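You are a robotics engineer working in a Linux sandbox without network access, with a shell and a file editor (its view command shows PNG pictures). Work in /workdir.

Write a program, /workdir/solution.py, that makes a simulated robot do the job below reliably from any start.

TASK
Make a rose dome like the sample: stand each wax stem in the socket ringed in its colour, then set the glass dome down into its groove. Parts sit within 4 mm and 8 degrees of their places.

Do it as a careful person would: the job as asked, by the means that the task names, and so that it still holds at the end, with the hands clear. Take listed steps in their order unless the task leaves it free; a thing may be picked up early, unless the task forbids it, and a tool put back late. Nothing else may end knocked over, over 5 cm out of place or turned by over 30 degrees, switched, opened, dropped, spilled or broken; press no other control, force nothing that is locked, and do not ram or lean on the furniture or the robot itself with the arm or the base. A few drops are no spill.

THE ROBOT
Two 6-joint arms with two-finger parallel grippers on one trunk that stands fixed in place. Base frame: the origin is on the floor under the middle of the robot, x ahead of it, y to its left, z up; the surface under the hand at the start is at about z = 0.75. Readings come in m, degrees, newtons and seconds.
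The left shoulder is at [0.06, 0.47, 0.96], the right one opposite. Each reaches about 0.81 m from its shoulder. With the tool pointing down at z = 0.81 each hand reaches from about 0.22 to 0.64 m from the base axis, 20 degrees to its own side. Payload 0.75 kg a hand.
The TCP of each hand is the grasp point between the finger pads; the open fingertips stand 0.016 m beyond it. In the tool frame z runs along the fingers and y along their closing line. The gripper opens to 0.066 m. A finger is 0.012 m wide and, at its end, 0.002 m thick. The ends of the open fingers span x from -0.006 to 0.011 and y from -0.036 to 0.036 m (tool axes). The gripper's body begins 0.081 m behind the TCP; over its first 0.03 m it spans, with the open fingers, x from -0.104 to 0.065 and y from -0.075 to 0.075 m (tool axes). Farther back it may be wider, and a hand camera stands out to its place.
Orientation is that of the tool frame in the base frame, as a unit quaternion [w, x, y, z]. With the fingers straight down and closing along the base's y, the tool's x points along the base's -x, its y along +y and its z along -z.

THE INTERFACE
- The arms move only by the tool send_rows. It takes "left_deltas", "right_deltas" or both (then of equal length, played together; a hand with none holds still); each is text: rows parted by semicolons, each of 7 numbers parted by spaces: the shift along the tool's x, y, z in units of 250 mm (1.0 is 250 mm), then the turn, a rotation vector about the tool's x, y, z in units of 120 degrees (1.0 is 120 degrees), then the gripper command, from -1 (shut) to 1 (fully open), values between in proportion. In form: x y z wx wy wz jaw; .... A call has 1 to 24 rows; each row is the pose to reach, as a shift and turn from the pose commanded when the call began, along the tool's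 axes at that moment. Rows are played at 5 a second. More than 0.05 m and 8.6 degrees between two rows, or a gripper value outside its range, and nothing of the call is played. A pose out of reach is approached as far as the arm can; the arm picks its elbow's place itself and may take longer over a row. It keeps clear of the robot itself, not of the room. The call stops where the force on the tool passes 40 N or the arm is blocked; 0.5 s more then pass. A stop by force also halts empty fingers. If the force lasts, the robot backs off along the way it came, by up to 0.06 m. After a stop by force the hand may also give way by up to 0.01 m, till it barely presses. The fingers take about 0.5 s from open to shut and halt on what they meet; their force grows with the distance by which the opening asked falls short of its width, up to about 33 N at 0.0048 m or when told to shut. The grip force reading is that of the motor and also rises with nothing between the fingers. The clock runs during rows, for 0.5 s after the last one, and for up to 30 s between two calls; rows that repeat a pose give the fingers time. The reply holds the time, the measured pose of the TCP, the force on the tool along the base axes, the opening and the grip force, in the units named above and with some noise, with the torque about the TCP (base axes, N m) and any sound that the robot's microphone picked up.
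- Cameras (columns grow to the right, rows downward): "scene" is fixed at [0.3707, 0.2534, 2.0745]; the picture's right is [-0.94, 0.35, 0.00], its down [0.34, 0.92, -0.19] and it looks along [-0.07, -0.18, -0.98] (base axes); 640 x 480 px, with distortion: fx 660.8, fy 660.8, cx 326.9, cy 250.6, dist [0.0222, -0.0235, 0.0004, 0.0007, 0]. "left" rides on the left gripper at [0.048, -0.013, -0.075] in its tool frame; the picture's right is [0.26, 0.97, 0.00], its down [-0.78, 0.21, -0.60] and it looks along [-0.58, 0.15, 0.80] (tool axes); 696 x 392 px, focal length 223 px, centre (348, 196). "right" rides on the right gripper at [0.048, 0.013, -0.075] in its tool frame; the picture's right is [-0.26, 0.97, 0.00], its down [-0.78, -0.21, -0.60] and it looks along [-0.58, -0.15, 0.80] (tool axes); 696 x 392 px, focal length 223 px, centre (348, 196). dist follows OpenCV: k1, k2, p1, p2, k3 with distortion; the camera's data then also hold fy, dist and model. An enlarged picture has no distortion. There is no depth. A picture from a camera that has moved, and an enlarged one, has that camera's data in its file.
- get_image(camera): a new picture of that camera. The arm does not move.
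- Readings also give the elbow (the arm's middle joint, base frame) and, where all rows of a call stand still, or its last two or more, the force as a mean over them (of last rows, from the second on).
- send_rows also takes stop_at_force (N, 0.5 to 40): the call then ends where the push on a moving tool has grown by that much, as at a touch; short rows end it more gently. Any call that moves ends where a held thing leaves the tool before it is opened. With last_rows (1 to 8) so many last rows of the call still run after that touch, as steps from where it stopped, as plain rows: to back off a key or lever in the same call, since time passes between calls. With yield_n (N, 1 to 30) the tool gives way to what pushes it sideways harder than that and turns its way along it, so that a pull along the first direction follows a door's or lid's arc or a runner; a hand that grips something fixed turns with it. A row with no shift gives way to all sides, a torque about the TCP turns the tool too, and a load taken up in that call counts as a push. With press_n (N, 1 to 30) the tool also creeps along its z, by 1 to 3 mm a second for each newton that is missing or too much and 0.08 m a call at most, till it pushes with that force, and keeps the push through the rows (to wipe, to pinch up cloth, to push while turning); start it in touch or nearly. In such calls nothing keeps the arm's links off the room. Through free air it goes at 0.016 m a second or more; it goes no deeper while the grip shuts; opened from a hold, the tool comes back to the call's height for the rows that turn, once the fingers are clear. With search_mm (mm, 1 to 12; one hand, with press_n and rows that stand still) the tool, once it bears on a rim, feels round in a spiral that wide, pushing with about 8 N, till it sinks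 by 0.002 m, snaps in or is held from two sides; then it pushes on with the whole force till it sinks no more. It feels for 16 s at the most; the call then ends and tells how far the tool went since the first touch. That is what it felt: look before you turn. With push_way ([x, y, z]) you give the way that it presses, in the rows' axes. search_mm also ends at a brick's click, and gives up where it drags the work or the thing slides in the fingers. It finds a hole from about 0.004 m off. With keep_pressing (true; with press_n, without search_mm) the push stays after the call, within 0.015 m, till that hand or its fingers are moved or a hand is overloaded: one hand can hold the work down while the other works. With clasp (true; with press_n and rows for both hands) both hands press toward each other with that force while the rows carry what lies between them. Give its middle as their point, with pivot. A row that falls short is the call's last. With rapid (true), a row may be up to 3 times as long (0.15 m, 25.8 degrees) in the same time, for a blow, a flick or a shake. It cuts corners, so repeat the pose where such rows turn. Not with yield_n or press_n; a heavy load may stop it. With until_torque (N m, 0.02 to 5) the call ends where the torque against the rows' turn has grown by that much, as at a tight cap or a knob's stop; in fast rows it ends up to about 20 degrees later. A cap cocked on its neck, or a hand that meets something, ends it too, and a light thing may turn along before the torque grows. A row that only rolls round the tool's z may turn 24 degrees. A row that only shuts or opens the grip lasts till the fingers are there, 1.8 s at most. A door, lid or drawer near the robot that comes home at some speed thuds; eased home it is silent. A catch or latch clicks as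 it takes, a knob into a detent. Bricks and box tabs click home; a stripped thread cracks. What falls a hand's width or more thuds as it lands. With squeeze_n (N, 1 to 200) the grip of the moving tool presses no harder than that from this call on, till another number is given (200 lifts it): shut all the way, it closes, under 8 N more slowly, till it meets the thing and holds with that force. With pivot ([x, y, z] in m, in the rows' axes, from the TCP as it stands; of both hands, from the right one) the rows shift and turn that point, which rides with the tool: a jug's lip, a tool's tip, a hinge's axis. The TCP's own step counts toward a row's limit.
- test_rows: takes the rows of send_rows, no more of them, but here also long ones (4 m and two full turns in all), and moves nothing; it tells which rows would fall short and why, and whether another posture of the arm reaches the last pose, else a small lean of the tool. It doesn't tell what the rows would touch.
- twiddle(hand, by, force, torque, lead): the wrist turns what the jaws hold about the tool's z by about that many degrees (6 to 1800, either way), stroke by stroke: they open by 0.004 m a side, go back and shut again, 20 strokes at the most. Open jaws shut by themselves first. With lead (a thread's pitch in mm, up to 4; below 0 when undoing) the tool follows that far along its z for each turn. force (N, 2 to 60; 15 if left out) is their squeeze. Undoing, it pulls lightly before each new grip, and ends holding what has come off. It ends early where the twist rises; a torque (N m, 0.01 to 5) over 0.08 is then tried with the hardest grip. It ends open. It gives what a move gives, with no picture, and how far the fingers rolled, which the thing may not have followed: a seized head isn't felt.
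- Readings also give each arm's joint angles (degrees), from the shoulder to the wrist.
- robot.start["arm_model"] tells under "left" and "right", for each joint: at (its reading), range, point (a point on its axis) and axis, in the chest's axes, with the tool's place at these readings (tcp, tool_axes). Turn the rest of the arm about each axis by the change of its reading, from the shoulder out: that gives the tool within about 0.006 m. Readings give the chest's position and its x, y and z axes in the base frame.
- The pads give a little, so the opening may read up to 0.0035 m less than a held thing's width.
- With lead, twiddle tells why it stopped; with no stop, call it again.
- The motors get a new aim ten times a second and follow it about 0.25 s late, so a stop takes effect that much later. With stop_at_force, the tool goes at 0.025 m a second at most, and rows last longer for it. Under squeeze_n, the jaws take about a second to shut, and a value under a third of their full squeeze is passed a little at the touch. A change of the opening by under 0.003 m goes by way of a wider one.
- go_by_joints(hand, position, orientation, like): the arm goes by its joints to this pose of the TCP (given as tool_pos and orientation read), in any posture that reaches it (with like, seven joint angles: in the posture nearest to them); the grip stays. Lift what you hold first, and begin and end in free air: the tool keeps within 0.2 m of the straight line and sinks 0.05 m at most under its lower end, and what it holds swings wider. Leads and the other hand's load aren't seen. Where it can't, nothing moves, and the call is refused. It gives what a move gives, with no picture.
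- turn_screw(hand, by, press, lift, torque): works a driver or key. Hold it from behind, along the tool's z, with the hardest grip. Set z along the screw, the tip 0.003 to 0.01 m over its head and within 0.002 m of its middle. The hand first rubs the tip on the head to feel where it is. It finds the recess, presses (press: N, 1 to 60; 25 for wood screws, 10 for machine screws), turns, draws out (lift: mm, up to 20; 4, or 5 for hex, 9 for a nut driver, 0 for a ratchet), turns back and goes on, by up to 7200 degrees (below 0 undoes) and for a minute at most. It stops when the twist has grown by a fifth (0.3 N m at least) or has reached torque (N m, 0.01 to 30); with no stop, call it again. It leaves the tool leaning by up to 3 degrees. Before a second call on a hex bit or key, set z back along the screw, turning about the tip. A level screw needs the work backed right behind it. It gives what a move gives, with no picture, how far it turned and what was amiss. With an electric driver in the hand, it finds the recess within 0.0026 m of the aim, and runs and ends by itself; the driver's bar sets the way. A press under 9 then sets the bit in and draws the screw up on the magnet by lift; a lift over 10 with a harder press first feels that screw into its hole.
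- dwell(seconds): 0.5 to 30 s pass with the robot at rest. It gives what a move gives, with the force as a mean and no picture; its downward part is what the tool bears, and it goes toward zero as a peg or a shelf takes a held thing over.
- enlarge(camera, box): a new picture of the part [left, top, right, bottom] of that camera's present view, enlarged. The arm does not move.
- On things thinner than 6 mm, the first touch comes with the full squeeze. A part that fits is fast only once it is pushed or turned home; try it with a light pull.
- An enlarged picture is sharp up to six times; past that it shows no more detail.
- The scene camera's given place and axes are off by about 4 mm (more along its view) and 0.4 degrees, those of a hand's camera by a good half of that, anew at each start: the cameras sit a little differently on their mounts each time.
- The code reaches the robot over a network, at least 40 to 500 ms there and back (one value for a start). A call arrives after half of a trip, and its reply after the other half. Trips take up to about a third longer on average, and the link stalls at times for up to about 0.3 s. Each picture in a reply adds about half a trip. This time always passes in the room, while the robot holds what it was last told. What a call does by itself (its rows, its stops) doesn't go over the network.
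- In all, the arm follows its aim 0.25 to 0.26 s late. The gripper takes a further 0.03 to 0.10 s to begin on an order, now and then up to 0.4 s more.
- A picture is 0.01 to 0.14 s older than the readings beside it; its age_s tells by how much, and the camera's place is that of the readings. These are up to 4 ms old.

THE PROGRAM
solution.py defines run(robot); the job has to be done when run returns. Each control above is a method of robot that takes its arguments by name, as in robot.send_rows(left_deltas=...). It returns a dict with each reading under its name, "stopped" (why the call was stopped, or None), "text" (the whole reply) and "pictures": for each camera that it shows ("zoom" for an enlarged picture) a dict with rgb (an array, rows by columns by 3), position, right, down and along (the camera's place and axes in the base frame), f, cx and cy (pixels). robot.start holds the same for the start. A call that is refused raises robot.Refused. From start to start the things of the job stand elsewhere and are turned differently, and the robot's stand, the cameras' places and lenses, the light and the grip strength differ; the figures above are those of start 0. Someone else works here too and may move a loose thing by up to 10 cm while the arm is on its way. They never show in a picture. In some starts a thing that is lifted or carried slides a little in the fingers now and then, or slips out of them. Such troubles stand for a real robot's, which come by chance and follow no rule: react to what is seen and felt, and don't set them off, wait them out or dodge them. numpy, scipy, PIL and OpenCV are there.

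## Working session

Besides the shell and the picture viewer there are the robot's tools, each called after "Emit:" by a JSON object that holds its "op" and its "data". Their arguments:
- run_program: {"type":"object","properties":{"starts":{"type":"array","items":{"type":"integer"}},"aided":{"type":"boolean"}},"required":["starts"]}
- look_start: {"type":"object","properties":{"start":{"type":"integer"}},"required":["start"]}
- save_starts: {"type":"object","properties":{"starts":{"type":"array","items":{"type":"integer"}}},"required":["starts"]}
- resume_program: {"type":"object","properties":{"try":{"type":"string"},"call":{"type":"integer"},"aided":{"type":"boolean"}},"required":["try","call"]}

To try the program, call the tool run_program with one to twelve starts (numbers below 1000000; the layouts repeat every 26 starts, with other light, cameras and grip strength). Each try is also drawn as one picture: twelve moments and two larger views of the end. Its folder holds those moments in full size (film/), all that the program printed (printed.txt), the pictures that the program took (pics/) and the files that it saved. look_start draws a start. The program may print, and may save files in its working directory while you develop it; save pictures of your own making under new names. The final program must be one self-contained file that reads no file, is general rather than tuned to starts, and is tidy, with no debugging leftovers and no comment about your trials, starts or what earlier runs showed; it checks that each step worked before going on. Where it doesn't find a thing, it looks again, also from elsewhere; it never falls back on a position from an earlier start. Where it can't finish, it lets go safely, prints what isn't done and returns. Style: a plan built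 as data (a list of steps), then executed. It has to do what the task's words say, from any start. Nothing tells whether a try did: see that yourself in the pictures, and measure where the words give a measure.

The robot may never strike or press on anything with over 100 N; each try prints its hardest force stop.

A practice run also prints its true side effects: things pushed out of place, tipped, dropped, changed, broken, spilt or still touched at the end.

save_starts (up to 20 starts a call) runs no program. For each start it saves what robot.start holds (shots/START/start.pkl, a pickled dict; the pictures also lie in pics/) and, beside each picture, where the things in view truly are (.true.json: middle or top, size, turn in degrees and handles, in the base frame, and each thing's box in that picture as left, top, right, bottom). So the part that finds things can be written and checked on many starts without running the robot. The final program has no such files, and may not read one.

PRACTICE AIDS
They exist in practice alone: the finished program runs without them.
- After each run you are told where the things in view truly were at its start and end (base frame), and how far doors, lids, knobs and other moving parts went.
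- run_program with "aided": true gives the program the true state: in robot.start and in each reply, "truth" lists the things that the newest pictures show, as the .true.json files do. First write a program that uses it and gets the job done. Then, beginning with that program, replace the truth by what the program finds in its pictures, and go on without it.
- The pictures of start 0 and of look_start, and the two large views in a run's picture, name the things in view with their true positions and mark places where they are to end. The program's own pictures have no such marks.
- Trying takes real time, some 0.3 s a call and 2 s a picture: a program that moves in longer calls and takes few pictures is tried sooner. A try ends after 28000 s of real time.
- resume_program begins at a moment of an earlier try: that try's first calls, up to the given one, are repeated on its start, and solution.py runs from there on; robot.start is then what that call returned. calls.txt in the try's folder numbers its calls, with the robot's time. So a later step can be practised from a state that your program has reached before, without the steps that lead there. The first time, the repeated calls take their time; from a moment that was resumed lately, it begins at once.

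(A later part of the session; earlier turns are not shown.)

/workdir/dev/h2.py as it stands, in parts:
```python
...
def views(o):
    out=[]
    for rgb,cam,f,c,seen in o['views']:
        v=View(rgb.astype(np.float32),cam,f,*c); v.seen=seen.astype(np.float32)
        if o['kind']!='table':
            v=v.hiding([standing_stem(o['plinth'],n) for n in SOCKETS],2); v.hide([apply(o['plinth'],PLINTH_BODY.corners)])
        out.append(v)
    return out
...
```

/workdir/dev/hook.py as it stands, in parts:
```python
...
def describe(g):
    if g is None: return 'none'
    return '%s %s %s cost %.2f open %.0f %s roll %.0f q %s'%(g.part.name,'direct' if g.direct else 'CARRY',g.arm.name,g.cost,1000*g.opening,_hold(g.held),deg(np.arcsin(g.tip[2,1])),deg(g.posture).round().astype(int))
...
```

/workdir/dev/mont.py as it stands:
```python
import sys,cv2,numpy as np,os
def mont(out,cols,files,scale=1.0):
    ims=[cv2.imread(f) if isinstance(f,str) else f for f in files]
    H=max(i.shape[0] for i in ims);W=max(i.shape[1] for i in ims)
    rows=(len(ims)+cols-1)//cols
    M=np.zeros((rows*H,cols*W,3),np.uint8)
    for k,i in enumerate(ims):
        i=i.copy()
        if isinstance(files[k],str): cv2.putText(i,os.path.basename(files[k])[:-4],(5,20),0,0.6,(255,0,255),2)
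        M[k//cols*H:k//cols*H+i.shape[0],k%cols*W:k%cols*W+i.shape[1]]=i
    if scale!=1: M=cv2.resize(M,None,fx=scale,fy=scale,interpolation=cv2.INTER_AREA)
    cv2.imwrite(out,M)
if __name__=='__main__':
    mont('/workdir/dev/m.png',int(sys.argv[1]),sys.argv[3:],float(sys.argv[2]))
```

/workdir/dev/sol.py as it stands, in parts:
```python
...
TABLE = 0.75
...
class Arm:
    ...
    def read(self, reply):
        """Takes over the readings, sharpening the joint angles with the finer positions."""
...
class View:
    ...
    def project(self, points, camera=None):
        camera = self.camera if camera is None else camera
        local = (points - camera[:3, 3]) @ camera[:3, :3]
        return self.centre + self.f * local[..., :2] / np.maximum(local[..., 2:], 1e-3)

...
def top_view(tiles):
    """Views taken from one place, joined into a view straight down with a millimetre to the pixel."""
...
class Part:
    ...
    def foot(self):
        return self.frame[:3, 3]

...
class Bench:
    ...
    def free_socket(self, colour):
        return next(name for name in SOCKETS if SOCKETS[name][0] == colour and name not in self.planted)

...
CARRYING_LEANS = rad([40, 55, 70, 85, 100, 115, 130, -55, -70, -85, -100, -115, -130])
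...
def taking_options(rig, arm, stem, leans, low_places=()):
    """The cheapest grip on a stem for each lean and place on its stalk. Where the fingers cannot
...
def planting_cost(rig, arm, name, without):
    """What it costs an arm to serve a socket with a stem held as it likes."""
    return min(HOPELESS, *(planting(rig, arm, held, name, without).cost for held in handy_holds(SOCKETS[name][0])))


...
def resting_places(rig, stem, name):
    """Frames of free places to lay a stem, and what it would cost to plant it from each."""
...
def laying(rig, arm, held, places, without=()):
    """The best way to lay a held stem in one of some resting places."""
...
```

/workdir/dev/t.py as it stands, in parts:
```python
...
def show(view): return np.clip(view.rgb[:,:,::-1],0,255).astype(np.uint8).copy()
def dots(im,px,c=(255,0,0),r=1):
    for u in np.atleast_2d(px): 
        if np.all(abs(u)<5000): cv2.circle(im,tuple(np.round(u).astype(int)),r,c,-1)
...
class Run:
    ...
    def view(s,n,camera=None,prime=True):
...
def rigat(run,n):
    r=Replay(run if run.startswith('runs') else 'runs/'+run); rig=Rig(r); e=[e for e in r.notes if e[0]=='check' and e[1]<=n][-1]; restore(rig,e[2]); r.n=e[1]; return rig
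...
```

Emit:
{"op": "run_program", "data": {"starts": [36,41,45,46,49,51,31,34,42,47,26,39], "aided": true}}

```text
start 36: the program ran to its end; ended at 1099 s after 660 calls; force stops 0; side effects: none; picture: runs/020_start36/film.png
truly, at the start (base frame, m): yellow wax rose stem middle [0.457, 0.313, 0.759], turned -30.0 degrees; pink wax rose stem middle [0.259, 0.107, 0.758], turned -61.0 degrees; red wax rose stem middle [0.241, 0.242, 0.755], turned 119.0 degrees; green leaf sprig middle [0.306, 0.304, 0.756], turned -27.0 degrees; green leaf sprig middle [0.445, 0.226, 0.756], turned 161.0 degrees; green leaf sprig middle [0.295, -0.006, 0.756], turned 63.0 degrees; glass dome middle [0.326, -0.149, 0.833], turned -169.0 degrees; walnut plinth middle [0.395, -0.02, 0.764], turned -90.0 degrees; drying block middle [0.36, 0.175, 0.762], turned -90.0 degrees; finished sample middle [0.389, -0.365, 0.838], turned -90.0 degrees; fan button middle [0.704, 0.041, 0.779], slid to -0.0 (shut 0.0, open 0.002); warming plate cord middle [0.599, -0.24, 0.757]; blue hand fan middle [0.725, 0.047, 0.768], turned -74.0 degrees; warming plate middle [0.688, 0.263, 0.804], turned -88.0 degrees
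truly, at the end (base frame, m): yellow wax rose stem middle [0.385, -0.003, 0.795], turned 17.0 degrees; pink wax rose stem middle [0.386, -0.038, 0.806], turned -20.0 degrees; red wax rose stem middle [0.416, -0.019, 0.817], turned 78.0 degrees; green leaf sprig middle [0.367, -0.022, 0.791], turned -104.0 degrees; green leaf sprig middle [0.41, -0.042, 0.791], turned 39.0 degrees; green leaf sprig middle [0.41, 0.004, 0.791], turned 2.0 degrees; glass dome middle [0.395, -0.019, 0.843], turned -169.0 degrees; finished sample middle [0.389, -0.365, 0.838], turned -90.0 degrees
truly, parts that move: fan button slides from 0 (shut) to 2 (open) mm: -0 at the start, -0 to -0 on the way, -0 at the end; fan rotor turns from 0 (shut) to 360 (open) degrees: 0 at the start, 0 to 0 on the way, 0 at the end; sprung tweezer leaf turns from 0 (shut) to 6 (open) degrees: -0 at the start, -0 to -0 on the way, -0 at the end; dial turns from 0 (shut) to 355 (open) degrees: 0 at the start, 0 to 0 on the way, 0 at the end; top drawer unit drawer slides from 0 (shut) to 535 (open) mm: 0 at the start, 0 to 0 on the way, 0 at the end; wick case lid turns from 0 (shut) to 125 (open) degrees: -0 at the start, -0 to -0 on the way, -0 at the end
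The rose dome is finished.
real 1389 s, cpu 197 s

start 41: the program ran to its end; ended at 1020 s after 726 calls; force stops 0; side effects: none; picture: runs/020_start41/film.png
truly, at the start (base frame, m): yellow wax rose stem middle [0.604, 0.366, 0.759], turned -90.0 degrees; pink wax rose stem middle [0.417, 0.463, 0.759], turned 71.0 degrees; red wax rose stem middle [0.612, 0.202, 0.759], turned 166.0 degrees; green leaf sprig middle [0.361, 0.293, 0.756], turned 24.0 degrees; green leaf sprig middle [0.383, 0.101, 0.756], turned -65.0 degrees; green leaf sprig middle [0.455, 0.163, 0.756], turned -161.0 degrees; glass dome middle [0.481, -0.104, 0.833], turned -57.0 degrees; drying block middle [0.46, 0.275, 0.762], turned -90.0 degrees; walnut plinth middle [0.495, 0.08, 0.764], turned -90.0 degrees; finished sample middle [0.489, -0.265, 0.838], turned -90.0 degrees; warming plate middle [0.788, 0.363, 0.804], turned -88.0 degrees
truly, at the end (base frame, m): yellow wax rose stem middle [0.485, 0.097, 0.795], turned 16.0 degrees; pink wax rose stem middle [0.485, 0.064, 0.806], turned 56.0 degrees; red wax rose stem middle [0.515, 0.078, 0.817], turned 125.0 degrees; green leaf sprig middle [0.468, 0.077, 0.791], turned -96.0 degrees; green leaf sprig middle [0.509, 0.054, 0.791], turned -87.0 degrees; green leaf sprig middle [0.51, 0.103, 0.791], turned -17.0 degrees; glass dome middle [0.495, 0.08, 0.843], turned -37.0 degrees
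truly, parts that move: fan button slides from 0 (shut) to 2 (open) mm: -0 at the start, -0 to -0 on the way, -0 at the end; fan rotor turns from 0 (shut) to 360 (open) degrees: 0 at the start, 0 to 0 on the way, 0 at the end; top drawer unit drawer slides from 0 (shut) to 535 (open) mm: 0 at the start, 0 to 0 on the way, 0 at the end; red warming plate switch turns from -10 (shut) to 10 (open) degrees: -10 at the start, -10 to -10 on the way, -10 at the end; dial turns from 0 (shut) to 355 (open) degrees: 0 at the start, 0 to 0 on the way, 0 at the end; sprung tweezer leaf turns from 0 (shut) to 6 (open) degrees: -0 at the start, -0 to -0 on the way, -0 at the end
The rose dome is finished.
real 1299 s, cpu 160 s

start 45: the program ran to its end; ended at 1154 s after 746 calls; force stops 0; side effects: none; picture: runs/020_start45/film.png
truly, at the start (base frame, m): yellow wax rose stem middle [0.322, 0.311, 0.759], turned 175.0 degrees; pink wax rose stem middle [0.477, 0.277, 0.778], turned 176.0 degrees; red wax rose stem middle [0.497, -0.101, 0.759], turned -83.0 degrees; green leaf sprig middle [0.56, 0.162, 0.756], turned -148.0 degrees; green leaf sprig middle [0.33, 0.008, 0.756], turned -35.0 degrees; green leaf sprig middle [0.291, 0.186, 0.753], turned 51.0 degrees; glass dome middle [0.358, -0.152, 0.833], turned -77.0 degrees; finished sample middle [0.439, -0.315, 0.838], turned -90.0 degrees; walnut plinth middle [0.445, 0.03, 0.764], turned -90.0 degrees; drying block middle [0.426, 0.242, 0.762], turned -88.0 degrees; warming plate cord middle [0.649, -0.19, 0.757]
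truly, at the end (base frame, m): yellow wax rose stem middle [0.433, 0.048, 0.795], turned 53.0 degrees; pink wax rose stem middle [0.436, 0.013, 0.806], turned -34.0 degrees; red wax rose stem middle [0.466, 0.031, 0.817], turned 109.0 degrees; green leaf sprig middle [0.46, 0.008, 0.791], turned 28.0 degrees; green leaf sprig middle [0.458, 0.052, 0.791], turned -96.0 degrees; green leaf sprig middle [0.419, 0.03, 0.791], turned -25.0 degrees; glass dome middle [0.444, 0.03, 0.843], turned -76.0 degrees
truly, parts that move: fan rotor turns from 0 (shut) to 360 (open) degrees: 0 at the start, 0 to 0 on the way, 0 at the end; dial turns from 0 (shut) to 355 (open) degrees: 0 at the start, 0 to 0 on the way, 0 at the end; fan button slides from 0 (shut) to 2 (open) mm: -0 at the start, -0 to -0 on the way, -0 at the end; top drawer unit drawer slides from 0 (shut) to 535 (open) mm: 0 at the start, 0 to 0 on the way, 0 at the end; wick case lid turns from 0 (shut) to 125 (open) degrees: -0 at the start, -0 to -0 on the way, -0 at the end; sprung tweezer leaf turns from 0 (shut) to 6 (open) degrees: -0 at the start, -0 to -0 on the way, -0 at the end; hot plate knob turns from 0 (shut) to 240 (open) degrees: 0 at the start, 0 to 0 on the way, 0 at the end
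Setback while trying to stand the yellow rose in its socket: it does not show in its socket from here.
The rose dome is finished.
real 1439 s, cpu 216 s

start 46: the program ran to its end; ended at 1106 s after 684 calls; force stops 0; side effects: none; picture: runs/020_start46/film.png
truly, at the start (base frame, m): yellow wax rose stem middle [0.569, -0.024, 0.759], turned -52.0 degrees; pink wax rose stem middle [0.299, 0.074, 0.757], turned 58.0 degrees; red wax rose stem middle [0.329, 0.239, 0.759], turned -19.0 degrees; green leaf sprig middle [0.335, -0.05, 0.756], turned 3.0 degrees; green leaf sprig middle [0.356, 0.373, 0.756], turned -60.0 degrees; green leaf sprig middle [0.557, 0.146, 0.756], turned 82.0 degrees; glass dome middle [0.444, -0.189, 0.833], turned -63.0 degrees; walnut plinth middle [0.445, -0.02, 0.764], turned -90.0 degrees; drying block middle [0.41, 0.175, 0.762], turned -90.0 degrees; finished sample middle [0.439, -0.365, 0.838], turned -90.0 degrees; warming plate cord middle [0.649, -0.24, 0.757]
truly, at the end (base frame, m): yellow wax rose stem middle [0.589, -0.042, 0.759], turned 159.0 degrees; pink wax rose stem middle [0.434, -0.036, 0.806], turned 41.0 degrees; red wax rose stem middle [0.463, -0.02, 0.817], turned 78.0 degrees; green leaf sprig middle [0.456, -0.043, 0.791], turned -96.0 degrees; green leaf sprig middle [0.416, -0.019, 0.791], turned -94.0 degrees; green leaf sprig middle [0.459, 0.007, 0.791], turned 49.0 degrees; glass dome middle [0.38, -0.19, 0.833], turned -64.0 degrees; finished sample middle [0.439, -0.365, 0.838], turned -90.0 degrees
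truly, parts that move: fan rotor turns from 0 (shut) to 360 (open) degrees: 0 at the start, 0 to 0 on the way, 0 at the end; dial turns from 0 (shut) to 355 (open) degrees: 0 at the start, 0 to 0 on the way, 0 at the end; fan button slides from 0 (shut) to 2 (open) mm: -0 at the start, -0 to -0 on the way, -0 at the end; sprung tweezer leaf turns from 0 (shut) to 6 (open) degrees: -0 at the start, -0 to -0 on the way, -0 at the end; wick case lid turns from 0 (shut) to 125 (open) degrees: -0 at the start, -0 to -0 on the way, -0 at the end
Setback while trying to stand the red rose in its socket: it does not show in its socket from here.
Setback while trying to stand the yellow rose in its socket: the fingers did not close on the yellow stem as they should.
Setback while trying to stand the yellow rose in its socket: neither hand can get at the yellow stem.
Setback while trying to stand the yellow rose in its socket: neither hand can get at the yellow stem.
Setback while trying to stand the yellow rose in its socket: neither hand can get at the yellow stem.
Setback while trying to stand the yellow rose in its socket: neither hand can get at the yellow stem.
Setback while trying to stand the yellow rose in its socket: neither hand can get at the yellow stem.
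Not done: stand the yellow rose in its socket; check that all stems stand; set the dome down into its groove.
real 1401 s, cpu 240 s

start 49: the program ran to its end; ended at 1001 s after 623 calls; force stops 0; side effects: none; picture: runs/020_start49/film.png
truly, at the start (base frame, m): yellow wax rose stem middle [0.52, 0.179, 0.773], turned 113.0 degrees; pink wax rose stem middle [0.581, 0.111, 0.759], turned -48.0 degrees; red wax rose stem middle [0.545, 0.321, 0.759], turned 131.0 degrees; green leaf sprig middle [0.344, 0.057, 0.756], turned 13.0 degrees; green leaf sprig middle [0.341, 0.156, 0.758], turned 30.0 degrees; green leaf sprig middle [0.638, 0.031, 0.756], turned -132.0 degrees; glass dome middle [0.543, -0.217, 0.833], turned -125.0 degrees; drying block middle [0.459, 0.143, 0.762], turned -90.0 degrees; finished sample middle [0.489, -0.365, 0.838], turned -90.0 degrees; walnut plinth middle [0.495, -0.02, 0.764], turned -90.0 degrees; warming plate middle [0.788, 0.263, 0.804], turned -88.0 degrees; warming plate plug middle [0.774, -0.558, 0.807], turned -90.0 degrees
truly, at the end (base frame, m): yellow wax rose stem middle [0.52, 0.179, 0.773], turned 113.0 degrees; pink wax rose stem middle [0.486, -0.037, 0.806], turned 66.0 degrees; red wax rose stem middle [0.516, -0.021, 0.817], turned 108.0 degrees; green leaf sprig middle [0.509, -0.045, 0.791], turned -88.0 degrees; green leaf sprig middle [0.509, 0.002, 0.791], turned -69.0 degrees; green leaf sprig middle [0.638, 0.031, 0.756], turned -132.0 degrees; glass dome middle [0.543, -0.217, 0.833], turned -125.0 degrees
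truly, parts that move: fan rotor turns from 0 (shut) to 360 (open) degrees: 0 at the start, 0 to 0 on the way, 0 at the end; sprung tweezer leaf turns from 0 (shut) to 6 (open) degrees: -0 at the start, -0 to -0 on the way, -0 at the end; dial turns from 0 (shut) to 355 (open) degrees: 0 at the start, 0 to 0 on the way, 0 at the end; top drawer unit drawer slides from 0 (shut) to 535 (open) mm: 0 at the start, 0 to 0 on the way, 0 at the end; fan button slides from 0 (shut) to 2 (open) mm: -0 at the start, -0 to -0 on the way, -0 at the end; wick case lid turns from 0 (shut) to 125 (open) degrees: -0 at the start, -0 to -0 on the way, -0 at the end; hot plate knob turns from 0 (shut) to 240 (open) degrees: 0 at the start, 0 to 0 on the way, 0 at the end
Setback while trying to stand the left sprig in its socket: neither hand can get at the green stem.
Setback while trying to stand the left sprig in its socket: neither hand can get at the green stem.
Setback while trying to stand the left sprig in its socket: neither hand can get at the green stem.
Setback while trying to stand the front sprig in its socket: neither hand can get at the green stem.
Setback while trying to stand the front sprig in its socket: neither hand can get at the green stem.
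Setback while trying to stand the front sprig in its socket: neither hand can get at the green stem.
Setback while trying to stand the front sprig in its socket: neither hand can get at the green stem.
Setback while trying to stand the front sprig in its socket: neither hand can get at the green stem.
Setback while trying to stand the front sprig in its socket: neither hand can get at the green stem.
Not done: stand the front sprig in its socket; stand the yellow rose in its socket; check that all stems stand; set the dome down into its groove.
real 1282 s, cpu 176 s

start 51: the program ran to its end; ended at 1213 s after 764 calls; force stops 0; side effects: none; picture: runs/020_start51/film.png
truly, at the start (base frame, m): yellow wax rose stem middle [0.308, 0.291, 0.759], turned 131.0 degrees; pink wax rose stem middle [0.329, 0.373, 0.759], turned 58.0 degrees; red wax rose stem middle [0.299, -0.011, 0.759], turned -177.0 degrees; green leaf sprig middle [0.247, -0.024, 0.756], turned -18.0 degrees; green leaf sprig middle [0.496, 0.089, 0.756], turned 175.0 degrees; green leaf sprig middle [0.51, 0.01, 0.756], turned -8.0 degrees; glass dome middle [0.37, -0.218, 0.833], turned -43.0 degrees; drying block middle [0.36, 0.175, 0.762], turned -90.0 degrees; walnut plinth middle [0.395, -0.02, 0.764], turned -90.0 degrees; finished sample middle [0.389, -0.365, 0.838], turned -90.0 degrees; warming plate middle [0.688, 0.263, 0.804], turned -88.0 degrees; warming plate cord middle [0.599, -0.24, 0.757]; fan button middle [0.704, 0.041, 0.779], slid to -0.0 (shut 0.0, open 0.002)
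truly, at the end (base frame, m): yellow wax rose stem middle [0.386, -0.003, 0.795], turned 37.0 degrees; pink wax rose stem middle [0.388, -0.037, 0.806], turned 46.0 degrees; red wax rose stem middle [0.418, -0.019, 0.817], turned 70.0 degrees; green leaf sprig middle [0.411, -0.041, 0.791], turned 79.0 degrees; green leaf sprig middle [0.409, 0.002, 0.791], turned -112.0 degrees; green leaf sprig middle [0.369, -0.019, 0.791], turned 104.0 degrees; glass dome middle [0.397, -0.02, 0.843], turned -43.0 degrees; finished sample middle [0.389, -0.365, 0.838], turned -90.0 degrees
truly, parts that move: fan button slides from 0 (shut) to 2 (open) mm: -0 at the start, -0 to -0 on the way, -0 at the end; fan rotor turns from 0 (shut) to 360 (open) degrees: 0 at the start, 0 to 0 on the way, 0 at the end; dial turns from 0 (shut) to 355 (open) degrees: 0 at the start, 0 to 0 on the way, 0 at the end; wick case lid turns from 0 (shut) to 125 (open) degrees: -0 at the start, -0 to -0 on the way, -0 at the end; sprung tweezer leaf turns from 0 (shut) to 6 (open) degrees: -0 at the start, -0 to -0 on the way, -0 at the end
The rose dome is finished.
real 1493 s, cpu 205 s

start 31: the program ran to its end; ended at 1162 s after 709 calls; force stops 0; side effects: none; picture: runs/020_start31/film.png
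truly, at the start (base frame, m): yellow wax rose stem middle [0.412, 0.383, 0.759], turned -104.0 degrees; pink wax rose stem middle [0.508, 0.342, 0.759], turned 65.0 degrees; red wax rose stem middle [0.498, 0.206, 0.759], turned -143.0 degrees; green leaf sprig middle [0.331, 0.109, 0.756], turned 83.0 degrees; green leaf sprig middle [0.236, 0.169, 0.753], turned -20.0 degrees; green leaf sprig middle [0.295, -0.01, 0.756], turned -72.0 degrees; glass dome middle [0.398, -0.145, 0.833], turned 23.0 degrees; walnut plinth middle [0.395, 0.03, 0.764], turned -90.0 degrees; drying block middle [0.36, 0.225, 0.762], turned -90.0 degrees; finished sample middle [0.389, -0.315, 0.838], turned -90.0 degrees; warming plate middle [0.688, 0.313, 0.804], turned -88.0 degrees
truly, at the end (base frame, m): yellow wax rose stem middle [0.385, 0.048, 0.795], turned 25.0 degrees; pink wax rose stem middle [0.384, 0.012, 0.806], turned -102.0 degrees; red wax rose stem middle [0.416, 0.032, 0.817], turned 88.0 degrees; green leaf sprig middle [0.406, 0.054, 0.791], turned -175.0 degrees; green leaf sprig middle [0.37, 0.031, 0.791], turned 15.0 degrees; green leaf sprig middle [0.41, 0.007, 0.791], turned -20.0 degrees; glass dome middle [0.396, 0.031, 0.843], turned 24.0 degrees
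truly, parts that move: fan button slides from 0 (shut) to 2 (open) mm: -0 at the start, -0 to -0 on the way, -0 at the end; fan rotor turns from 0 (shut) to 360 (open) degrees: 0 at the start, 0 to 0 on the way, 0 at the end; dial turns from 0 (shut) to 355 (open) degrees: 0 at the start, 0 to 0 on the way, 0 at the end; wick case lid turns from 0 (shut) to 125 (open) degrees: -0 at the start, -0 to -0 on the way, -0 at the end; sprung tweezer leaf turns from 0 (shut) to 6 (open) degrees: -0 at the start, -0 to -0 on the way, -0 at the end
The rose dome is finished.
real 1443 s, cpu 178 s

start 34: the program ran to its end; ended at 1232 s after 753 calls; force stops 1, the hardest at 40 N; side effects: none; picture: runs/020_start34/film.png
truly, at the start (base frame, m): yellow wax rose stem middle [0.594, 0.206, 0.759], turned -125.0 degrees; pink wax rose stem middle [0.401, 0.069, 0.759], turned 4.0 degrees; red wax rose stem middle [0.34, 0.266, 0.754], turned 89.0 degrees; green leaf sprig middle [0.465, 0.4, 0.756], turned -128.0 degrees; green leaf sprig middle [0.608, -0.033, 0.756], turned -154.0 degrees; green leaf sprig middle [0.373, -0.053, 0.756], turned 173.0 degrees; glass dome middle [0.533, -0.17, 0.833], turned 166.0 degrees; drying block middle [0.46, 0.225, 0.762], turned -90.0 degrees; walnut plinth middle [0.495, 0.03, 0.764], turned -90.0 degrees; warming plate middle [0.788, 0.313, 0.804], turned -88.0 degrees
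truly, at the end (base frame, m): yellow wax rose stem middle [0.594, 0.206, 0.759], turned -125.0 degrees; pink wax rose stem middle [0.486, 0.013, 0.806], turned 45.0 degrees; red wax rose stem middle [0.516, 0.032, 0.817], turned 98.0 degrees; green leaf sprig middle [0.508, 0.005, 0.791], turned -75.0 degrees; green leaf sprig middle [0.608, -0.033, 0.756], turned -154.0 degrees; green leaf sprig middle [0.509, 0.052, 0.791], turned -50.0 degrees; glass dome middle [0.449, -0.133, 0.833], turned 165.0 degrees
truly, parts that move: fan button slides from 0 (shut) to 2 (open) mm: -0 at the start, -0 to -0 on the way, -0 at the end; fan rotor turns from 0 (shut) to 360 (open) degrees: 0 at the start, 0 to 0 on the way, 0 at the end; dial turns from 0 (shut) to 355 (open) degrees: 0 at the start, 0 to 0 on the way, 0 at the end; top drawer unit drawer slides from 0 (shut) to 535 (open) mm: 0 at the start, 0 to 0 on the way, 0 at the end; wick case lid turns from 0 (shut) to 125 (open) degrees: -0 at the start, -0 to -0 on the way, -0 at the end; sprung tweezer leaf turns from 0 (shut) to 6 (open) degrees: -0 at the start, -0 to -0 on the way, -0 at the end
Setback while trying to stand the right sprig in its socket: the right arm was stopped (right hand): the force on the tool passed its limit at 40 N (the readings are from after the stop); the commanded pose is now the measured one.
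Setback while trying to stand the right sprig in its socket: neither hand can get at the green stem.
Setback while trying to stand the right sprig in its socket: neither hand can get at the green stem.
Setback while trying to stand the front sprig in its socket: neither hand can get at the green stem.
Setback while trying to stand the front sprig in its socket: neither hand can get at the green stem.
Setback while trying to stand the front sprig in its socket: neither hand can get at the green stem.
Setback while trying to stand the front sprig in its socket: neither hand can get at the green stem.
Setback while trying to stand the front sprig in its socket: neither hand can get at the green stem.
Setback while trying to stand the front sprig in its socket: neither hand can get at the green stem.
Not done: stand the front sprig in its socket; stand the yellow rose in its socket; check that all stems stand; set the dome down into its groove.
real 1420 s, cpu 224 s

start 42: the program ran to its end; ended at 754 s after 520 calls; force stops 0; side effects: none; picture: runs/020_start42/film.png
truly, at the start (base frame, m): yellow wax rose stem middle [0.272, 0.0, 0.759], turned 161.0 degrees; pink wax rose stem middle [0.265, 0.225, 0.759], turned 18.0 degrees; red wax rose stem middle [0.42, -0.194, 0.759], turned 6.0 degrees; green leaf sprig middle [0.54, 0.189, 0.756], turned 144.0 degrees; green leaf sprig middle [0.553, 0.052, 0.756], turned 166.0 degrees; green leaf sprig middle [0.487, 0.307, 0.756], turned -7.0 degrees; glass dome middle [0.329, -0.207, 0.833], turned 98.0 degrees; walnut plinth middle [0.395, -0.02, 0.764], turned -90.0 degrees; drying block middle [0.36, 0.175, 0.762], turned -90.0 degrees; finished sample middle [0.389, -0.365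, 0.838], turned -90.0 degrees; warming plate cord middle [0.599, -0.24, 0.757]; fan button middle [0.704, 0.041, 0.779], slid to -0.0 (shut 0.0, open 0.002); warming plate middle [0.688, 0.263, 0.804], turned -88.0 degrees
truly, at the end (base frame, m): yellow wax rose stem middle [0.272, 0.0, 0.759], turned 161.0 degrees; pink wax rose stem middle [0.384, -0.036, 0.806], turned 62.0 degrees; red wax rose stem middle [0.417, -0.02, 0.817], turned 117.0 degrees; green leaf sprig middle [0.406, 0.003, 0.791], turned 157.0 degrees; green leaf sprig middle [0.411, -0.044, 0.791], turned -9.0 degrees; green leaf sprig middle [0.487, 0.307, 0.756], turned -7.0 degrees; glass dome middle [0.329, -0.207, 0.833], turned 98.0 degrees; finished sample middle [0.389, -0.365, 0.838], turned -90.0 degrees
truly, parts that move: fan button slides from 0 (shut) to 2 (open) mm: -0 at the start, -0 to -0 on the way, -0 at the end; fan rotor turns from 0 (shut) to 360 (open) degrees: 0 at the start, 0 to 0 on the way, 0 at the end; dial turns from 0 (shut) to 355 (open) degrees: 0 at the start, 0 to 0 on the way, 0 at the end; wick case lid turns from 0 (shut) to 125 (open) degrees: -0 at the start, -0 to -0 on the way, -0 at the end
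Setback while trying to stand the front sprig in its socket: neither hand can get at the green stem.
Setback while trying to stand the front sprig in its socket: neither hand can get at the green stem.
Setback while trying to stand the front sprig in its socket: neither hand can get at the green stem.
Setback while trying to stand the front sprig in its socket: neither hand can get at the green stem.
Setback while trying to stand the front sprig in its socket: neither hand can get at the green stem.
Setback while trying to stand the front sprig in its socket: neither hand can get at the green stem.
Not done: stand the front sprig in its socket; stand the yellow rose in its socket; check that all stems stand; set the dome down into its groove.
real 1090 s, cpu 176 s

start 47: the program ran to its end; ended at 1120 s after 804 calls; force stops 0; side effects: none; picture: runs/020_start47/film.png
truly, at the start (base frame, m): yellow wax rose stem middle [0.309, 0.302, 0.759], turned -80.0 degrees; pink wax rose stem middle [0.303, -0.034, 0.769], turned -74.0 degrees; red wax rose stem middle [0.268, 0.131, 0.759], turned -5.0 degrees; green leaf sprig middle [0.348, -0.101, 0.756], turned 3.0 degrees; green leaf sprig middle [0.531, 0.01, 0.756], turned -150.0 degrees; green leaf sprig middle [0.27, 0.226, 0.756], turned -16.0 degrees; glass dome middle [0.338, -0.216, 0.833], turned 29.0 degrees; walnut plinth middle [0.395, -0.02, 0.764], turned -90.0 degrees; finished sample middle [0.389, -0.365, 0.838], turned -90.0 degrees; drying block middle [0.36, 0.175, 0.762], turned -90.0 degrees; warming plate cord middle [0.599, -0.24, 0.757]; warming plate middle [0.688, 0.263, 0.804], turned -88.0 degrees
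truly, at the end (base frame, m): yellow wax rose stem middle [0.385, -0.004, 0.795], turned 36.0 degrees; pink wax rose stem middle [0.386, -0.038, 0.806], turned 52.0 degrees; red wax rose stem middle [0.416, -0.019, 0.817], turned 93.0 degrees; green leaf sprig middle [0.408, 0.004, 0.791], turned 147.0 degrees; green leaf sprig middle [0.41, -0.042, 0.791], turned 56.0 degrees; green leaf sprig middle [0.37, -0.021, 0.791], turned -26.0 degrees; glass dome middle [0.395, -0.021, 0.843], turned 28.0 degrees; finished sample middle [0.389, -0.365, 0.838], turned -90.0 degrees
truly, parts that move: fan button slides from 0 (shut) to 2 (open) mm: -0 at the start, -0 to -0 on the way, -0 at the end; fan rotor turns from 0 (shut) to 360 (open) degrees: 0 at the start, 0 to 0 on the way, 0 at the end; dial turns from 0 (shut) to 355 (open) degrees: 0 at the start, 0 to 0 on the way, 0 at the end; top drawer unit drawer slides from 0 (shut) to 535 (open) mm: 0 at the start, 0 to 0 on the way, 0 at the end; wick case lid turns from 0 (shut) to 125 (open) degrees: -0 at the start, -0 to -0 on the way, -0 at the end; sprung tweezer leaf turns from 0 (shut) to 6 (open) degrees: -0 at the start, -0 to -0 on the way, -0 at the end; hot plate knob turns from 0 (shut) to 240 (open) degrees: 0 at the start, 0 to 0 on the way, 0 at the end
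Setback while trying to stand the left sprig in its socket: the right arm was stopped in row 8 (right hand): the held thing left the tool; the commanded pose is now the measured one.
Setback while trying to stand the pink rose in its socket: the fingers did not close on the pink stem as they should.
The rose dome is finished.
real 1502 s, cpu 234 s

start 26: the program ran to its end; ended at 1065 s after 750 calls; force stops 0; side effects: none; picture: runs/020_start26/film.png
truly, at the start (base frame, m): yellow wax rose stem middle [0.356, -0.127, 0.759], turned -51.0 degrees; pink wax rose stem middle [0.541, 0.234, 0.759], turned -103.0 degrees; red wax rose stem middle [0.315, 0.259, 0.758], turned -53.0 degrees; green leaf sprig middle [0.308, 0.124, 0.756], turned -14.0 degrees; green leaf sprig middle [0.334, -0.032, 0.756], turned -17.0 degrees; green leaf sprig middle [0.345, 0.019, 0.756], turned 133.0 degrees; glass dome middle [0.491, -0.17, 0.833], turned 146.0 degrees; drying block middle [0.41, 0.175, 0.762], turned -90.0 degrees; walnut plinth middle [0.445, -0.02, 0.764], turned -90.0 degrees; finished sample middle [0.439, -0.365, 0.838], turned -90.0 degrees
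truly, at the end (base frame, m): yellow wax rose stem middle [0.436, -0.004, 0.795], turned 16.0 degrees; pink wax rose stem middle [0.435, -0.037, 0.806], turned 38.0 degrees; red wax rose stem middle [0.467, -0.02, 0.817], turned 99.0 degrees; green leaf sprig middle [0.42, -0.021, 0.791], turned -4.0 degrees; green leaf sprig middle [0.46, 0.004, 0.791], turned 76.0 degrees; green leaf sprig middle [0.462, -0.045, 0.791], turned -2.0 degrees; glass dome middle [0.446, -0.021, 0.843], turned 147.0 degrees; finished sample middle [0.439, -0.365, 0.838], turned -90.0 degrees
truly, parts that move: fan button slides from 0 (shut) to 2 (open) mm: -0 at the start, -0 to -0 on the way, -0 at the end; fan rotor turns from 0 (shut) to 360 (open) degrees: 0 at the start, 0 to 0 on the way, 0 at the end; sprung tweezer leaf turns from 0 (shut) to 6 (open) degrees: -0 at the start, -0 to -0 on the way, -0 at the end; dial turns from 0 (shut) to 355 (open) degrees: 0 at the start, 0 to 0 on the way, 0 at the end; top drawer unit drawer slides from 0 (shut) to 535 (open) mm: 0 at the start, 0 to 0 on the way, 0 at the end; wick case lid turns from 0 (shut) to 125 (open) degrees: -0 at the start, -0 to -0 on the way, -0 at the end
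The rose dome is finished.
real 1399 s, cpu 216 s

start 39: the program ran to its end; ended at 927 s after 709 calls; force stops 1, the hardest at 40 N; side effects: none; picture: runs/020_start39/film.png
truly, at the start (base frame, m): yellow wax rose stem middle [0.26, -0.071, 0.759], turned 101.0 degrees; pink wax rose stem middle [0.497, 0.298, 0.759], turned 166.0 degrees; red wax rose stem middle [0.434, -0.125, 0.759], turned -93.0 degrees; green leaf sprig middle [0.266, 0.11, 0.756], turned 1.0 degrees; green leaf sprig middle [0.283, 0.034, 0.756], turned -100.0 degrees; green leaf sprig middle [0.483, 0.074, 0.756], turned -1.0 degrees; glass dome middle [0.508, -0.234, 0.833], turned 175.0 degrees; drying block middle [0.36, 0.175, 0.762], turned -90.0 degrees; walnut plinth middle [0.395, -0.02, 0.764], turned -90.0 degrees; finished sample middle [0.389, -0.365, 0.838], turned -90.0 degrees; warming plate cord middle [0.599, -0.24, 0.757]; warming plate middle [0.688, 0.263, 0.804], turned -88.0 degrees
truly, at the end (base frame, m): yellow wax rose stem middle [0.26, -0.071, 0.759], turned 101.0 degrees; pink wax rose stem middle [0.497, 0.298, 0.759], turned 166.0 degrees; red wax rose stem middle [0.434, -0.125, 0.759], turned -93.0 degrees; green leaf sprig middle [0.286, 0.656, 0.756], turned -73.0 degrees; green leaf sprig middle [0.409, 0.005, 0.791], turned 53.0 degrees; green leaf sprig middle [0.411, -0.042, 0.791], turned 42.0 degrees; glass dome middle [0.508, -0.234, 0.833], turned 175.0 degrees; finished sample middle [0.389, -0.365, 0.838], turned -90.0 degrees
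truly, parts that move: fan rotor turns from 0 (shut) to 360 (open) degrees: 0 at the start, 0 to 0 on the way, 0 at the end; dial turns from 0 (shut) to 355 (open) degrees: 0 at the start, 0 to 0 on the way, 0 at the end; wick case lid turns from 0 (shut) to 125 (open) degrees: -0 at the start, -0 to -0 on the way, -0 at the end; fan button slides from 0 (shut) to 2 (open) mm: -0 at the start, -0 to -0 on the way, -0 at the end; top drawer unit drawer slides from 0 (shut) to 535 (open) mm: 0 at the start, 0 to 0 on the way, 0 at the end; hot plate knob turns from 0 (shut) to 240 (open) degrees: 0 at the start, 0 to 0 on the way, 0 at the end
Setback while trying to stand the right sprig in its socket: the left arm was stopped in row 1 (left hand): the force on the tool passed its limit at 40 N (the readings are from after the stop); the commanded pose is now the measured one.
Setback while trying to stand the front sprig in its socket: no stem for the front sprig is to be seen.
Setback while trying to stand the front sprig in its socket: no stem for the front sprig is to be seen.
Setback while trying to stand the front sprig in its socket: no stem for the front sprig is to be seen.
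Setback while trying to stand the front sprig in its socket: no stem for the front sprig is to be seen.
Setback while trying to stand the front sprig in its socket: no stem for the front sprig is to be seen.
Setback while trying to stand the front sprig in its socket: no stem for the front sprig is to be seen.
Not done: stand the front sprig in its socket; stand the pink rose in its socket; stand the red rose in its socket; stand the yellow rose in its socket; check that all stems stand; set the dome down into its groove.
real 1267 s, cpu 189 s
```

```bash
cd /workdir; grep -n -B14 -A12 STOPPED runs/020_start39/trace.txt | cut -c1-230; echo; grep -n -B14 -A12 STOPPED runs/020_start34/trace.txt | cut -c1-230
```

```text
13-[126 182]       settle [ 0.6 -0.2  0.5] 
14-[127 184]       glide [ 0.7 -1.   2.4] 
15-[131 190]       glide [-0.4 -0.7 -1.2] 
16-[131 190]   held lean 85 place 15.5 bite 3.1 y 0.0 0.003
17-[131 190] LAY_DOWN right sprig
18-[134 196]       glide [-0.1  0.7  0.8] 
19-[138 202]       glide [-1.9 -0.3 -0.6] 
20-[150 213] survey [394.6  -7.4] dome [ 508.6 -223.5] [('r', 431, -113), ('y', 259, -59), ('p', 497, 316), ('g', 332, -170), ('g', 483, 87), ('g', 262, 123)]
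21-[150 213] LOCATE
22-[159 227]    measure green stem d [ 1.5 -0.8 -0.1] 1.0 z 1.9 [1. 1. 1. 1.]
23-[159 227]  pick green stem direct left cost 1.56 open 16 lean 66 place 18.0 bite 2.3 y 0.0 roll 10 q [ 52  25 109  23  43 123]
24-[166 239]       glide [ 1.4  1.4 -0.2] 
25-[167 240]       settle [ 0.1 -0.5 -0.1] 
26-[168 242]       glide [0.6 2.1 2.2] 
27:[171 246] STOPPED stopped in row 1 (left hand): the force on the tool passed its limit at 40 N (the readings are from after the stop); the commanded pose is now the measured one
28-[171 246]   setback: the left arm was stopped in row 1 (left hand): the force on the tool passed its limit at 40 N (the readings are from after the stop); the commanded pose is now the measured one
29-[171 246] CLEAR_HANDS
30-[176 252]       glide [ 0.3  1.  -1.4] 
31-[179 257] SOUND heard thud, thud
32-[179 257] PLANT right sprig
33-[217 298] survey [395.6  -6.7] dome [ 508.6 -223.6] [('r', 431, -113), ('y', 259, -59), ('p', 497, 316), ('g', 332, -170), ('g', 483, 87)]
34-[217 298] LOCATE
35-[225 313]    measure green stem d [-1.2 -0.8 -0. ] 1.5 z 2.0 [1. 1. 1. 1.]
36-[225 313]  pick green stem CARRY left cost 2.55 open 16 lean 85 place 14.0 bite 4.3 y 0.0 roll 0 q [47 49 62 -7 63 48]
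37-[230 323]       glide [-0.1 -0.9 -0.2] 
38-[230 323]       settle [-0.1 -0.9 -0.2] 
39-[231 324]       glide [-1.1 -0.5  1.7] 

64-[261 414]       glide [-0.1  1.  -0.3] 
65-[265 422]       glide [-0.2 -0.4 -1.1] 
66-[265 422]   held lean -25 place 155.7 bite 12.4 y 0.0 0.023
67-[266 423]       glide [-0.6 -0.4  0.1] 
68-[267 425]       glide [ 0.1 -0.1  1.2] 
69-[267 425] SET_DOME_DOWN
70-[269 432]       glide [0.7 0.1 1.9] 
71-[273 438]       glide [ 0.3 -1.3 -2.4] 
72-[283 447] survey [498.8  27.6] dome [ 449.2 -136.9] [('r', 345, 263), ('y', 598, 204), ('p', 404, 66), ('g', 612, -35), ('g', 471, 401)]
73-[283 447] LOCATE
74-[293 468]    measure green stem d [ 0.8  0.3 -0.2] 1.2 z 1.8 [1.  1.  0.8 1. ]
75-[293 468] SET_DOME_ASIDE
76-[293 468] FETCH_DOME
77-[293 468] LOCATE
78:[294 474] STOPPED stopped (right hand): the force on the tool passed its limit at 40 N (the readings are from after the stop); the commanded pose is now the measured one
79-[294 474]   setback: the right arm was stopped (right hand): the force on the tool passed its limit at 40 N (the readings are from after the stop); the commanded pose is now the measured one
80-[294 474] CLEAR_HANDS
81-[302 485] PLANT right sprig
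82-[308 488] survey [498.8  27.6] dome [ 449.2 -136.9] [('r', 345, 263), ('y', 598, 204), ('p', 404, 66), ('g', 612, -36), ('g', 471, 401)]
83-[308 488] LOCATE
84-[316 507]    measure green stem d [-0.   0.4  0.1] 1.3 z 2.1 [1. 1. 1. 1.]
85-[316 507] SET_DOME_ASIDE
86-[316 507] FETCH_DOME
87-[316 507] LOCATE
88-[327 525]    measure dome d [0.1 0.7 0.1] 0.3 z 0.1 [0.8 0.9 0.7 0.9]
89-[327 525]  pick dome direct right cost 0.01 open 66 lean -25 place 157.0 bite 11.0 y 0.0 roll 0 q [  48   14   94  -19   53 -145]
90-[334 539]       glide [-0.8 -0.3  0.5] 
```

```bash
cd /workdir; cat > dev/lg.py <<'EOF'
import sys,pickle,numpy as np
LOG,NOTES=pickle.load(open(f'/workdir/runs/{sys.argv[1]}/log.pkl','rb'))
L=[e for e in LOG if not isinstance(e[2],str)]
h=sys.argv[2]
for n in range(int(sys.argv[3]),int(sys.argv[4])+1):
    name,kw,r=L[n]
    if name=='enlarge': continue
    k={a:(b if 'deltas' not in a else '%d rows, last %s'%(b.count(';')+1,' '.join('%.3f'%float(x) for x in b.split(';')[-1].split()))) for a,b in kw.items() if a not in('position','orientation')}
    if 'like' in k: k['like']=np.round(k['like']).astype(int).tolist()
    print(n,name,k,'t',r.get('t'),r.get(h+'_tool_pos'),'F',r.get(h+'_ft_force'),'op',r.get(h+'_opening'),r.get(h+'_finger_force'),r.get(h+'_joint angles'),r.get('heard',''))
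EOF
python3 dev/lg.py 020_start39 left 160 180; python3 dev/lg.py 020_start34 right 284 297; ls runs/020_start39/film
```

```text
160 send_rows {'left_deltas': '1 rows, last 0.000 0.000 -0.000 -0.000 0.000 -0.000 -0.515'} t 229.2 [0.1637, 0.1139, 0.9257] F [0.9, -0.2, 2.1] op 0.0162 0.1 [93.6, 6.2, 0.0, 118.7, -46.2, 60.8, -162.4] 
161 go_by_joints {'hand': 'left', 'like': [94, -7, 0, 118, -47, 61, -162]} t 230.4 [0.1642, 0.1146, 0.9982] F [-1.2, -2.6, -1.1] op 0.0162 0.1 [93.5, -5.7, 0.0, 118.7, -46.2, 60.7, -162.4] 
162 go_by_joints {'hand': 'left', 'like': [52, 13, 0, 108, 23, 43, 123]} t 234.9 [0.2845, 0.0944, 0.894] F [-3.4, 4.6, 1.1] op 0.0162 0.2 [52.1, 13.1, 0.0, 109.3, 23.1, 43.4, 122.4] 
163 go_by_joints {'hand': 'left', 'like': [52, 25, 0, 109, 23, 43, 123]} t 236.0 [0.2711, 0.1108, 0.8073] F [-1.7, 3.1, 1.5] op 0.0162 0.1 [52.1, 24.8, 0.0, 109.3, 23.3, 43.1, 122.7] 
164 dwell {'seconds': 0.5} t 237.1 [0.2713, 0.1107, 0.8068] F [-1.7, 2.5, 2.0] op 0.0162 0.1 [52.1, 24.9, 0.0, 109.2, 23.3, 43.0, 122.7] 
166 send_rows {'left_deltas': '6 rows, last 0.003 0.009 0.134 -0.001 0.000 0.002 -0.515'} t 239.2 [0.2664, 0.1046, 0.7743] F [-2.3, 3.2, 3.2] op 0.0162 0.2 [53.1, 29.6, 0.0, 109.2, 25.8, 38.6, 120.3] 
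167 send_rows {'left_deltas': '3 rows, last 0.005 0.004 0.001 -0.001 -0.001 -0.000 -0.515'} t 240.5 [0.2651, 0.1027, 0.7745] F [-3.1, 4.5, 1.7] op 0.0162 0.1 [53.4, 29.7, 0.0, 108.9, 25.7, 38.7, 120.8] 
168 send_rows {'left_deltas': '5 rows, last -0.005 -0.003 0.035 0.001 0.001 0.001 -0.515'} t 242.1 [0.264, 0.1031, 0.7681] F [-3.6, 9.3, 10.9] op 0.0154 0.1 [53.5, 30.6, 0.0, 108.8, 25.9, 38.3, 120.7] 
169 send_rows {'left_deltas': '2 rows, last -0.004 -0.000 -0.026 0.000 0.000 -0.001 -0.515'} t 243.2 [0.2638, 0.1032, 0.7682] F [-0.9, 1.1, 0.0] op 0.0158 0.1 [53.5, 30.6, 0.0, 108.8, 25.9, 38.4, 120.7] 
170 send_rows {'left_deltas': '4 rows, last 0.000 0.000 -0.000 0.000 -0.000 -0.000 -0.818'} t 245.0 [0.2637, 0.1032, 0.7684] F [1.5, -1.8, -1.1] op 0.0068 0.0 [53.5, 30.6, 0.0, 108.8, 25.9, 38.4, 120.6] 
171 send_rows {'left_deltas': '1 rows, last 0.000 0.000 -0.000 0.000 -0.000 -0.000 -1.000'} t 245.9 [0.2639, 0.1028, 0.7697] F [-0.6, 1.3, 1.0] op 0.0037 2.3 [53.5, 30.5, 0.0, 108.8, 25.9, 38.5, 120.6] 
172 dwell {'seconds': 0.5} t 247.0 [0.264, 0.1029, 0.7698] F [-1.3, 2.3, 1.2] op 0.0039 2.7 [53.5, 30.5, 0.0, 108.8, 25.8, 38.5, 120.7] 
173 dwell {'seconds': 0.5} t 248.2 [0.264, 0.1029, 0.7698] F [-1.2, 1.7, 0.8] op 0.0039 2.3 [53.5, 30.5, 0.0, 108.8, 25.8, 38.5, 120.7] 
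174 go_by_joints {'hand': 'right', 'like': [-35, -25, 0, 99, 0, 105, 0]} t 249.0 [0.264, 0.1029, 0.7698] F [-2.3, 2.2, 0.2] op 0.0039 2.3 [53.5, 30.5, 0.0, 108.8, 25.8, 38.5, 120.7] 
175 go_by_joints {'hand': 'left', 'like': [54, 29, 0, 108, 26, 39, 121]} t 249.9 [0.2641, 0.1029, 0.7698] F [1.3, -0.9, 0.0] op 0.0039 2.3 [53.5, 30.5, 0.0, 108.8, 25.8, 38.5, 120.7] 
176 send_rows {'left_deltas': '8 rows, last 0.051 0.016 -0.176 0.005 0.005 0.001 -1.000'} t 252.2 [0.2649, 0.1041, 0.8083] F [0.4, -1.3, -5.2] op 0.0039 3.1 [53.4, 25.1, 0.0, 108.4, 22.9, 43.8, 124.2] 
177 go_by_joints {'hand': 'left', 'like': [9, -1, 0, 103, 11, 75, 62]} t 253.9 [0.4063, 0.3758, 0.9899] F [2.2, -0.5, -3.4] op 0.0039 2.9 [9.2, 0.3, 0.0, 104.0, 11.3, 74.5, 62.4] 
178 go_by_joints {'hand': 'left', 'like': [-35, -26, 0, 99, 0, 105, 0]} t 255.6 [0.2388, 0.5948, 1.1351] F [1.8, 1.2, -0.8] op 0.0039 2.7 [-34.9, -24.9, 0.0, 99.9, -0.1, 104.9, 0.1] 
179 send_rows {'left_deltas': '1 rows, last 0.000 -0.000 0.000 0.000 -0.000 -0.000 1.000'} t 256.9 [0.2379, 0.595, 1.1356] F [2.4, 0.4, 0.0] op 0.0658 0.0 [-34.9, -25.0, 0.0, 99.9, -0.1, 105.0, 0.1] thud, thud
180 dwell {'seconds': 0.5} t 258.0 [0.2378, 0.595, 1.1357] F [2.2, 0.2, 0.3] op 0.0658 0.1 [-35.0, -25.0, 0.0, 99.9, -0.1, 105.0, 0.1] 
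284 go_by_joints {'hand': 'right', 'like': [-1, 10, 0, 70, 7, 89, -2]} t 455.2 [0.5027, -0.4554, 1.0923] F [-7.3, -0.3, -2.9] op 0.066 0.0 [-1.1, 10.6, 0.0, 70.9, 6.5, 89.3, -1.5] 
285 go_by_joints {'hand': 'right', 'like': [33, 46, 0, 41, 13, 73, -3]} t 457.0 [0.5554, -0.0913, 0.9527] F [-11.0, -6.1, -0.8] op 0.066 0.0 [33.4, 46.0, 0.0, 41.8, 13.1, 73.1, -3.0] 
286 dwell {'seconds': 0.5} t 458.3 [0.5581, -0.0932, 0.952] F [-10.6, -7.1, -2.1] op 0.066 0.0 [33.1, 46.3, 0.0, 41.6, 13.2, 73.1, -3.0] 
288 go_by_joints {'hand': 'right', 'like': [33, 29, 0, 41, 13, 73, -3]} t 461.7 [0.5413, -0.1036, 1.1162] F [5.4, 4.5, 1.9] op 0.066 0.0 [33.1, 31.0, 0.0, 41.7, 13.3, 72.9, -3.1] 
289 go_by_joints {'hand': 'right', 'like': [48, 6, 0, 30, -16, 104, 39]} t 463.3 [0.3708, -0.2089, 1.3309] F [0.5, 0.6, -4.0] op 0.066 0.1 [47.3, 7.9, 0.0, 30.4, -15.4, 104.0, 39.1] 
290 go_by_joints {'hand': 'right', 'like': [69, 50, 0, 35, -60, 80, 50]} t 465.1 [0.437, 0.0406, 1.0323] F [0.2, 2.4, 3.0] op 0.066 0.1 [69.0, 50.4, 0.0, 35.2, -59.4, 79.7, 50.1] 
291 go_by_joints {'hand': 'right', 'like': [69, 65, 0, 34, -60, 80, 50]} t 466.4 [0.4384, 0.0369, 0.8706] F [-4.0, -11.0, 2.0] op 0.066 0.1 [68.8, 65.5, 0.0, 35.2, -59.7, 79.7, 50.0] 
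292 dwell {'seconds': 0.5} t 467.7 [0.4385, 0.0369, 0.8706] F [-4.1, -9.9, 0.8] op 0.066 0.0 [68.8, 65.5, 0.0, 35.2, -59.7, 79.7, 50.0] 
294 go_by_joints {'hand': 'right', 'like': [69, 48, 0, 35, -60, 80, 50]} t 473.8 [0.4403, 0.0407, 0.9099] F [-1.2, -1.2, -0.2] op 0.066 0.1 [68.8, 61.7, 0.0, 35.4, -59.8, 79.7, 50.0] 
295 dwell {'seconds': 0.5} t 475.1 [0.4403, 0.0407, 0.91] F [-0.8, -2.8, -0.6] op 0.066 0.0 [68.8, 61.7, 0.0, 35.4, -59.8, 79.7, 50.0] 
296 dwell {'seconds': 0.5} t 476.3 [0.4403, 0.0408, 0.91] F [-1.4, -3.0, -0.5] op 0.066 0.0 [68.8, 61.7, 0.0, 35.3, -59.8, 79.7, 50.0] 
297 go_by_joints {'hand': 'left', 'like': [-35, -25, 0, 100, 0, 105, 0]} t 477.4 [0.4403, 0.0408, 0.9101] F [-1.8, -2.2, -0.1] op 0.066 0.1 [68.8, 61.7, 0.0, 35.3, -59.8, 79.7, 50.0] 
00_0s.png
01_41s.png
02_75s.png
03_112s.png
04_161s.png
05_225s.png
06_279s.png
07_384s.png
08_540s.png
09_683s.png
10_799s.png
11_927s.png
```

```bash
cd /workdir; cat > dev/k6.py <<'EOF'
exec(open('/workdir/dev/t.py').read())
np.set_printoptions(precision=2)
ims=[]
for run,col in ('49','green'),('34','green'),('42','green'),('46','yellow'):
    rig=rigat('020_start'+run,9999); b=rig.bench; rig.setbacks=0
    s=[s for s in b.loose if s.colour==col][0]; name=b.free_socket(col)
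    print(run,s.foot*1000,s.axis,'edge',b.edge,'clutter',np.interp(s.foot[1]+np.array([-.2,-.1,0,.1,.2]),*b.clutter))
    places=resting_places(rig,s,name); print(' places',len(places[1]),places[1][:3], [planting_cost(rig,a,name,[s]) for a in rig.arms])
    for a in rig.arms:
        o=sorted(taking_options(rig,a,s,CARRYING_LEANS,(.006,.01)),key=lambda g:g.cost)
        print(' ',a.name,len(o))
        for g in o[:4]: print('    ',describe(g),'lay',laying(rig,a,g.held,places,[s]).cost)
    R=Run('020_start'+run); A=[n for n in R.views if R.views[n][2]=='scene']; top=top_view([R.view(k) for k in A[-4:]]); im=show(top)
    y,x=b.clutter; dots(im,top.project(np.stack([x,y,0*x+TABLE],1)),(0,0,255)); ims.append(im)
mont('dev/m.png',2,ims,.7)
EOF
python3 dev/k6.py
```

```text
49 [653.85  13.84 750.47] [-0.8   0.58  0.17] edge 0.32160737398596295 clutter [0.84 0.84 0.83 0.69 0.69]
 places 200 [0.45 0.49 0.5 ] [np.float64(0.2796228001559136), np.float64(0.2796228001559136)]
  left 0
  right 0
34 [628.29 -62.25 751.32] [-0.5   0.85  0.17] edge 0.32883413099353015 clutter [0.85 0.85 0.85 0.77 0.73]
 places 200 [0.56 0.64 0.65] [np.float64(0.2796228001559136), np.float64(0.2796228001559136)]
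  left 0
  right 0
42 [458.47 302.1  751.55] [ 0.97 -0.12  0.21] edge 0.23017208841622355 clutter [0.62 0.6  0.6  0.6  0.6 ]
 places 200 [10.02 10.03 10.03] [10.0, 10.0]
  left 37
     green stem direct left cost 0.00 open 16 lean 85 place 16.0 bite 4.4 y 0.0 roll 0 q [ 22  27 104  -1  43  15] lay 10.018939477857007
     green stem direct left cost 0.02 open 16 lean -85 place 16.0 bite 4.4 y 0.0 roll 0 q [  22   26  106   -1   42 -164] lay 10.018939477857007
     green stem direct left cost 0.05 open 16 lean 85 place 14.0 bite 3.9 y 0.0 roll 0 q [ 22  26 104  -1  43  15] lay 10.018939477857007
     green stem direct left cost 0.06 open 16 lean -85 place 14.0 bite 3.9 y 0.0 roll 0 q [  22   25  106   -1   42 -164] lay 10.018939477857007
  right 0
46 [608.82  -5.46 750.85] [-0.48 -0.85  0.21] edge 0.2827362721954223 clutter [0.65 0.66 0.67 0.67 0.65]
 places 200 [0.99 1.06 1.1 ] [np.float64(0.882016737326782), 10.0]
  left 0
  right 0
```

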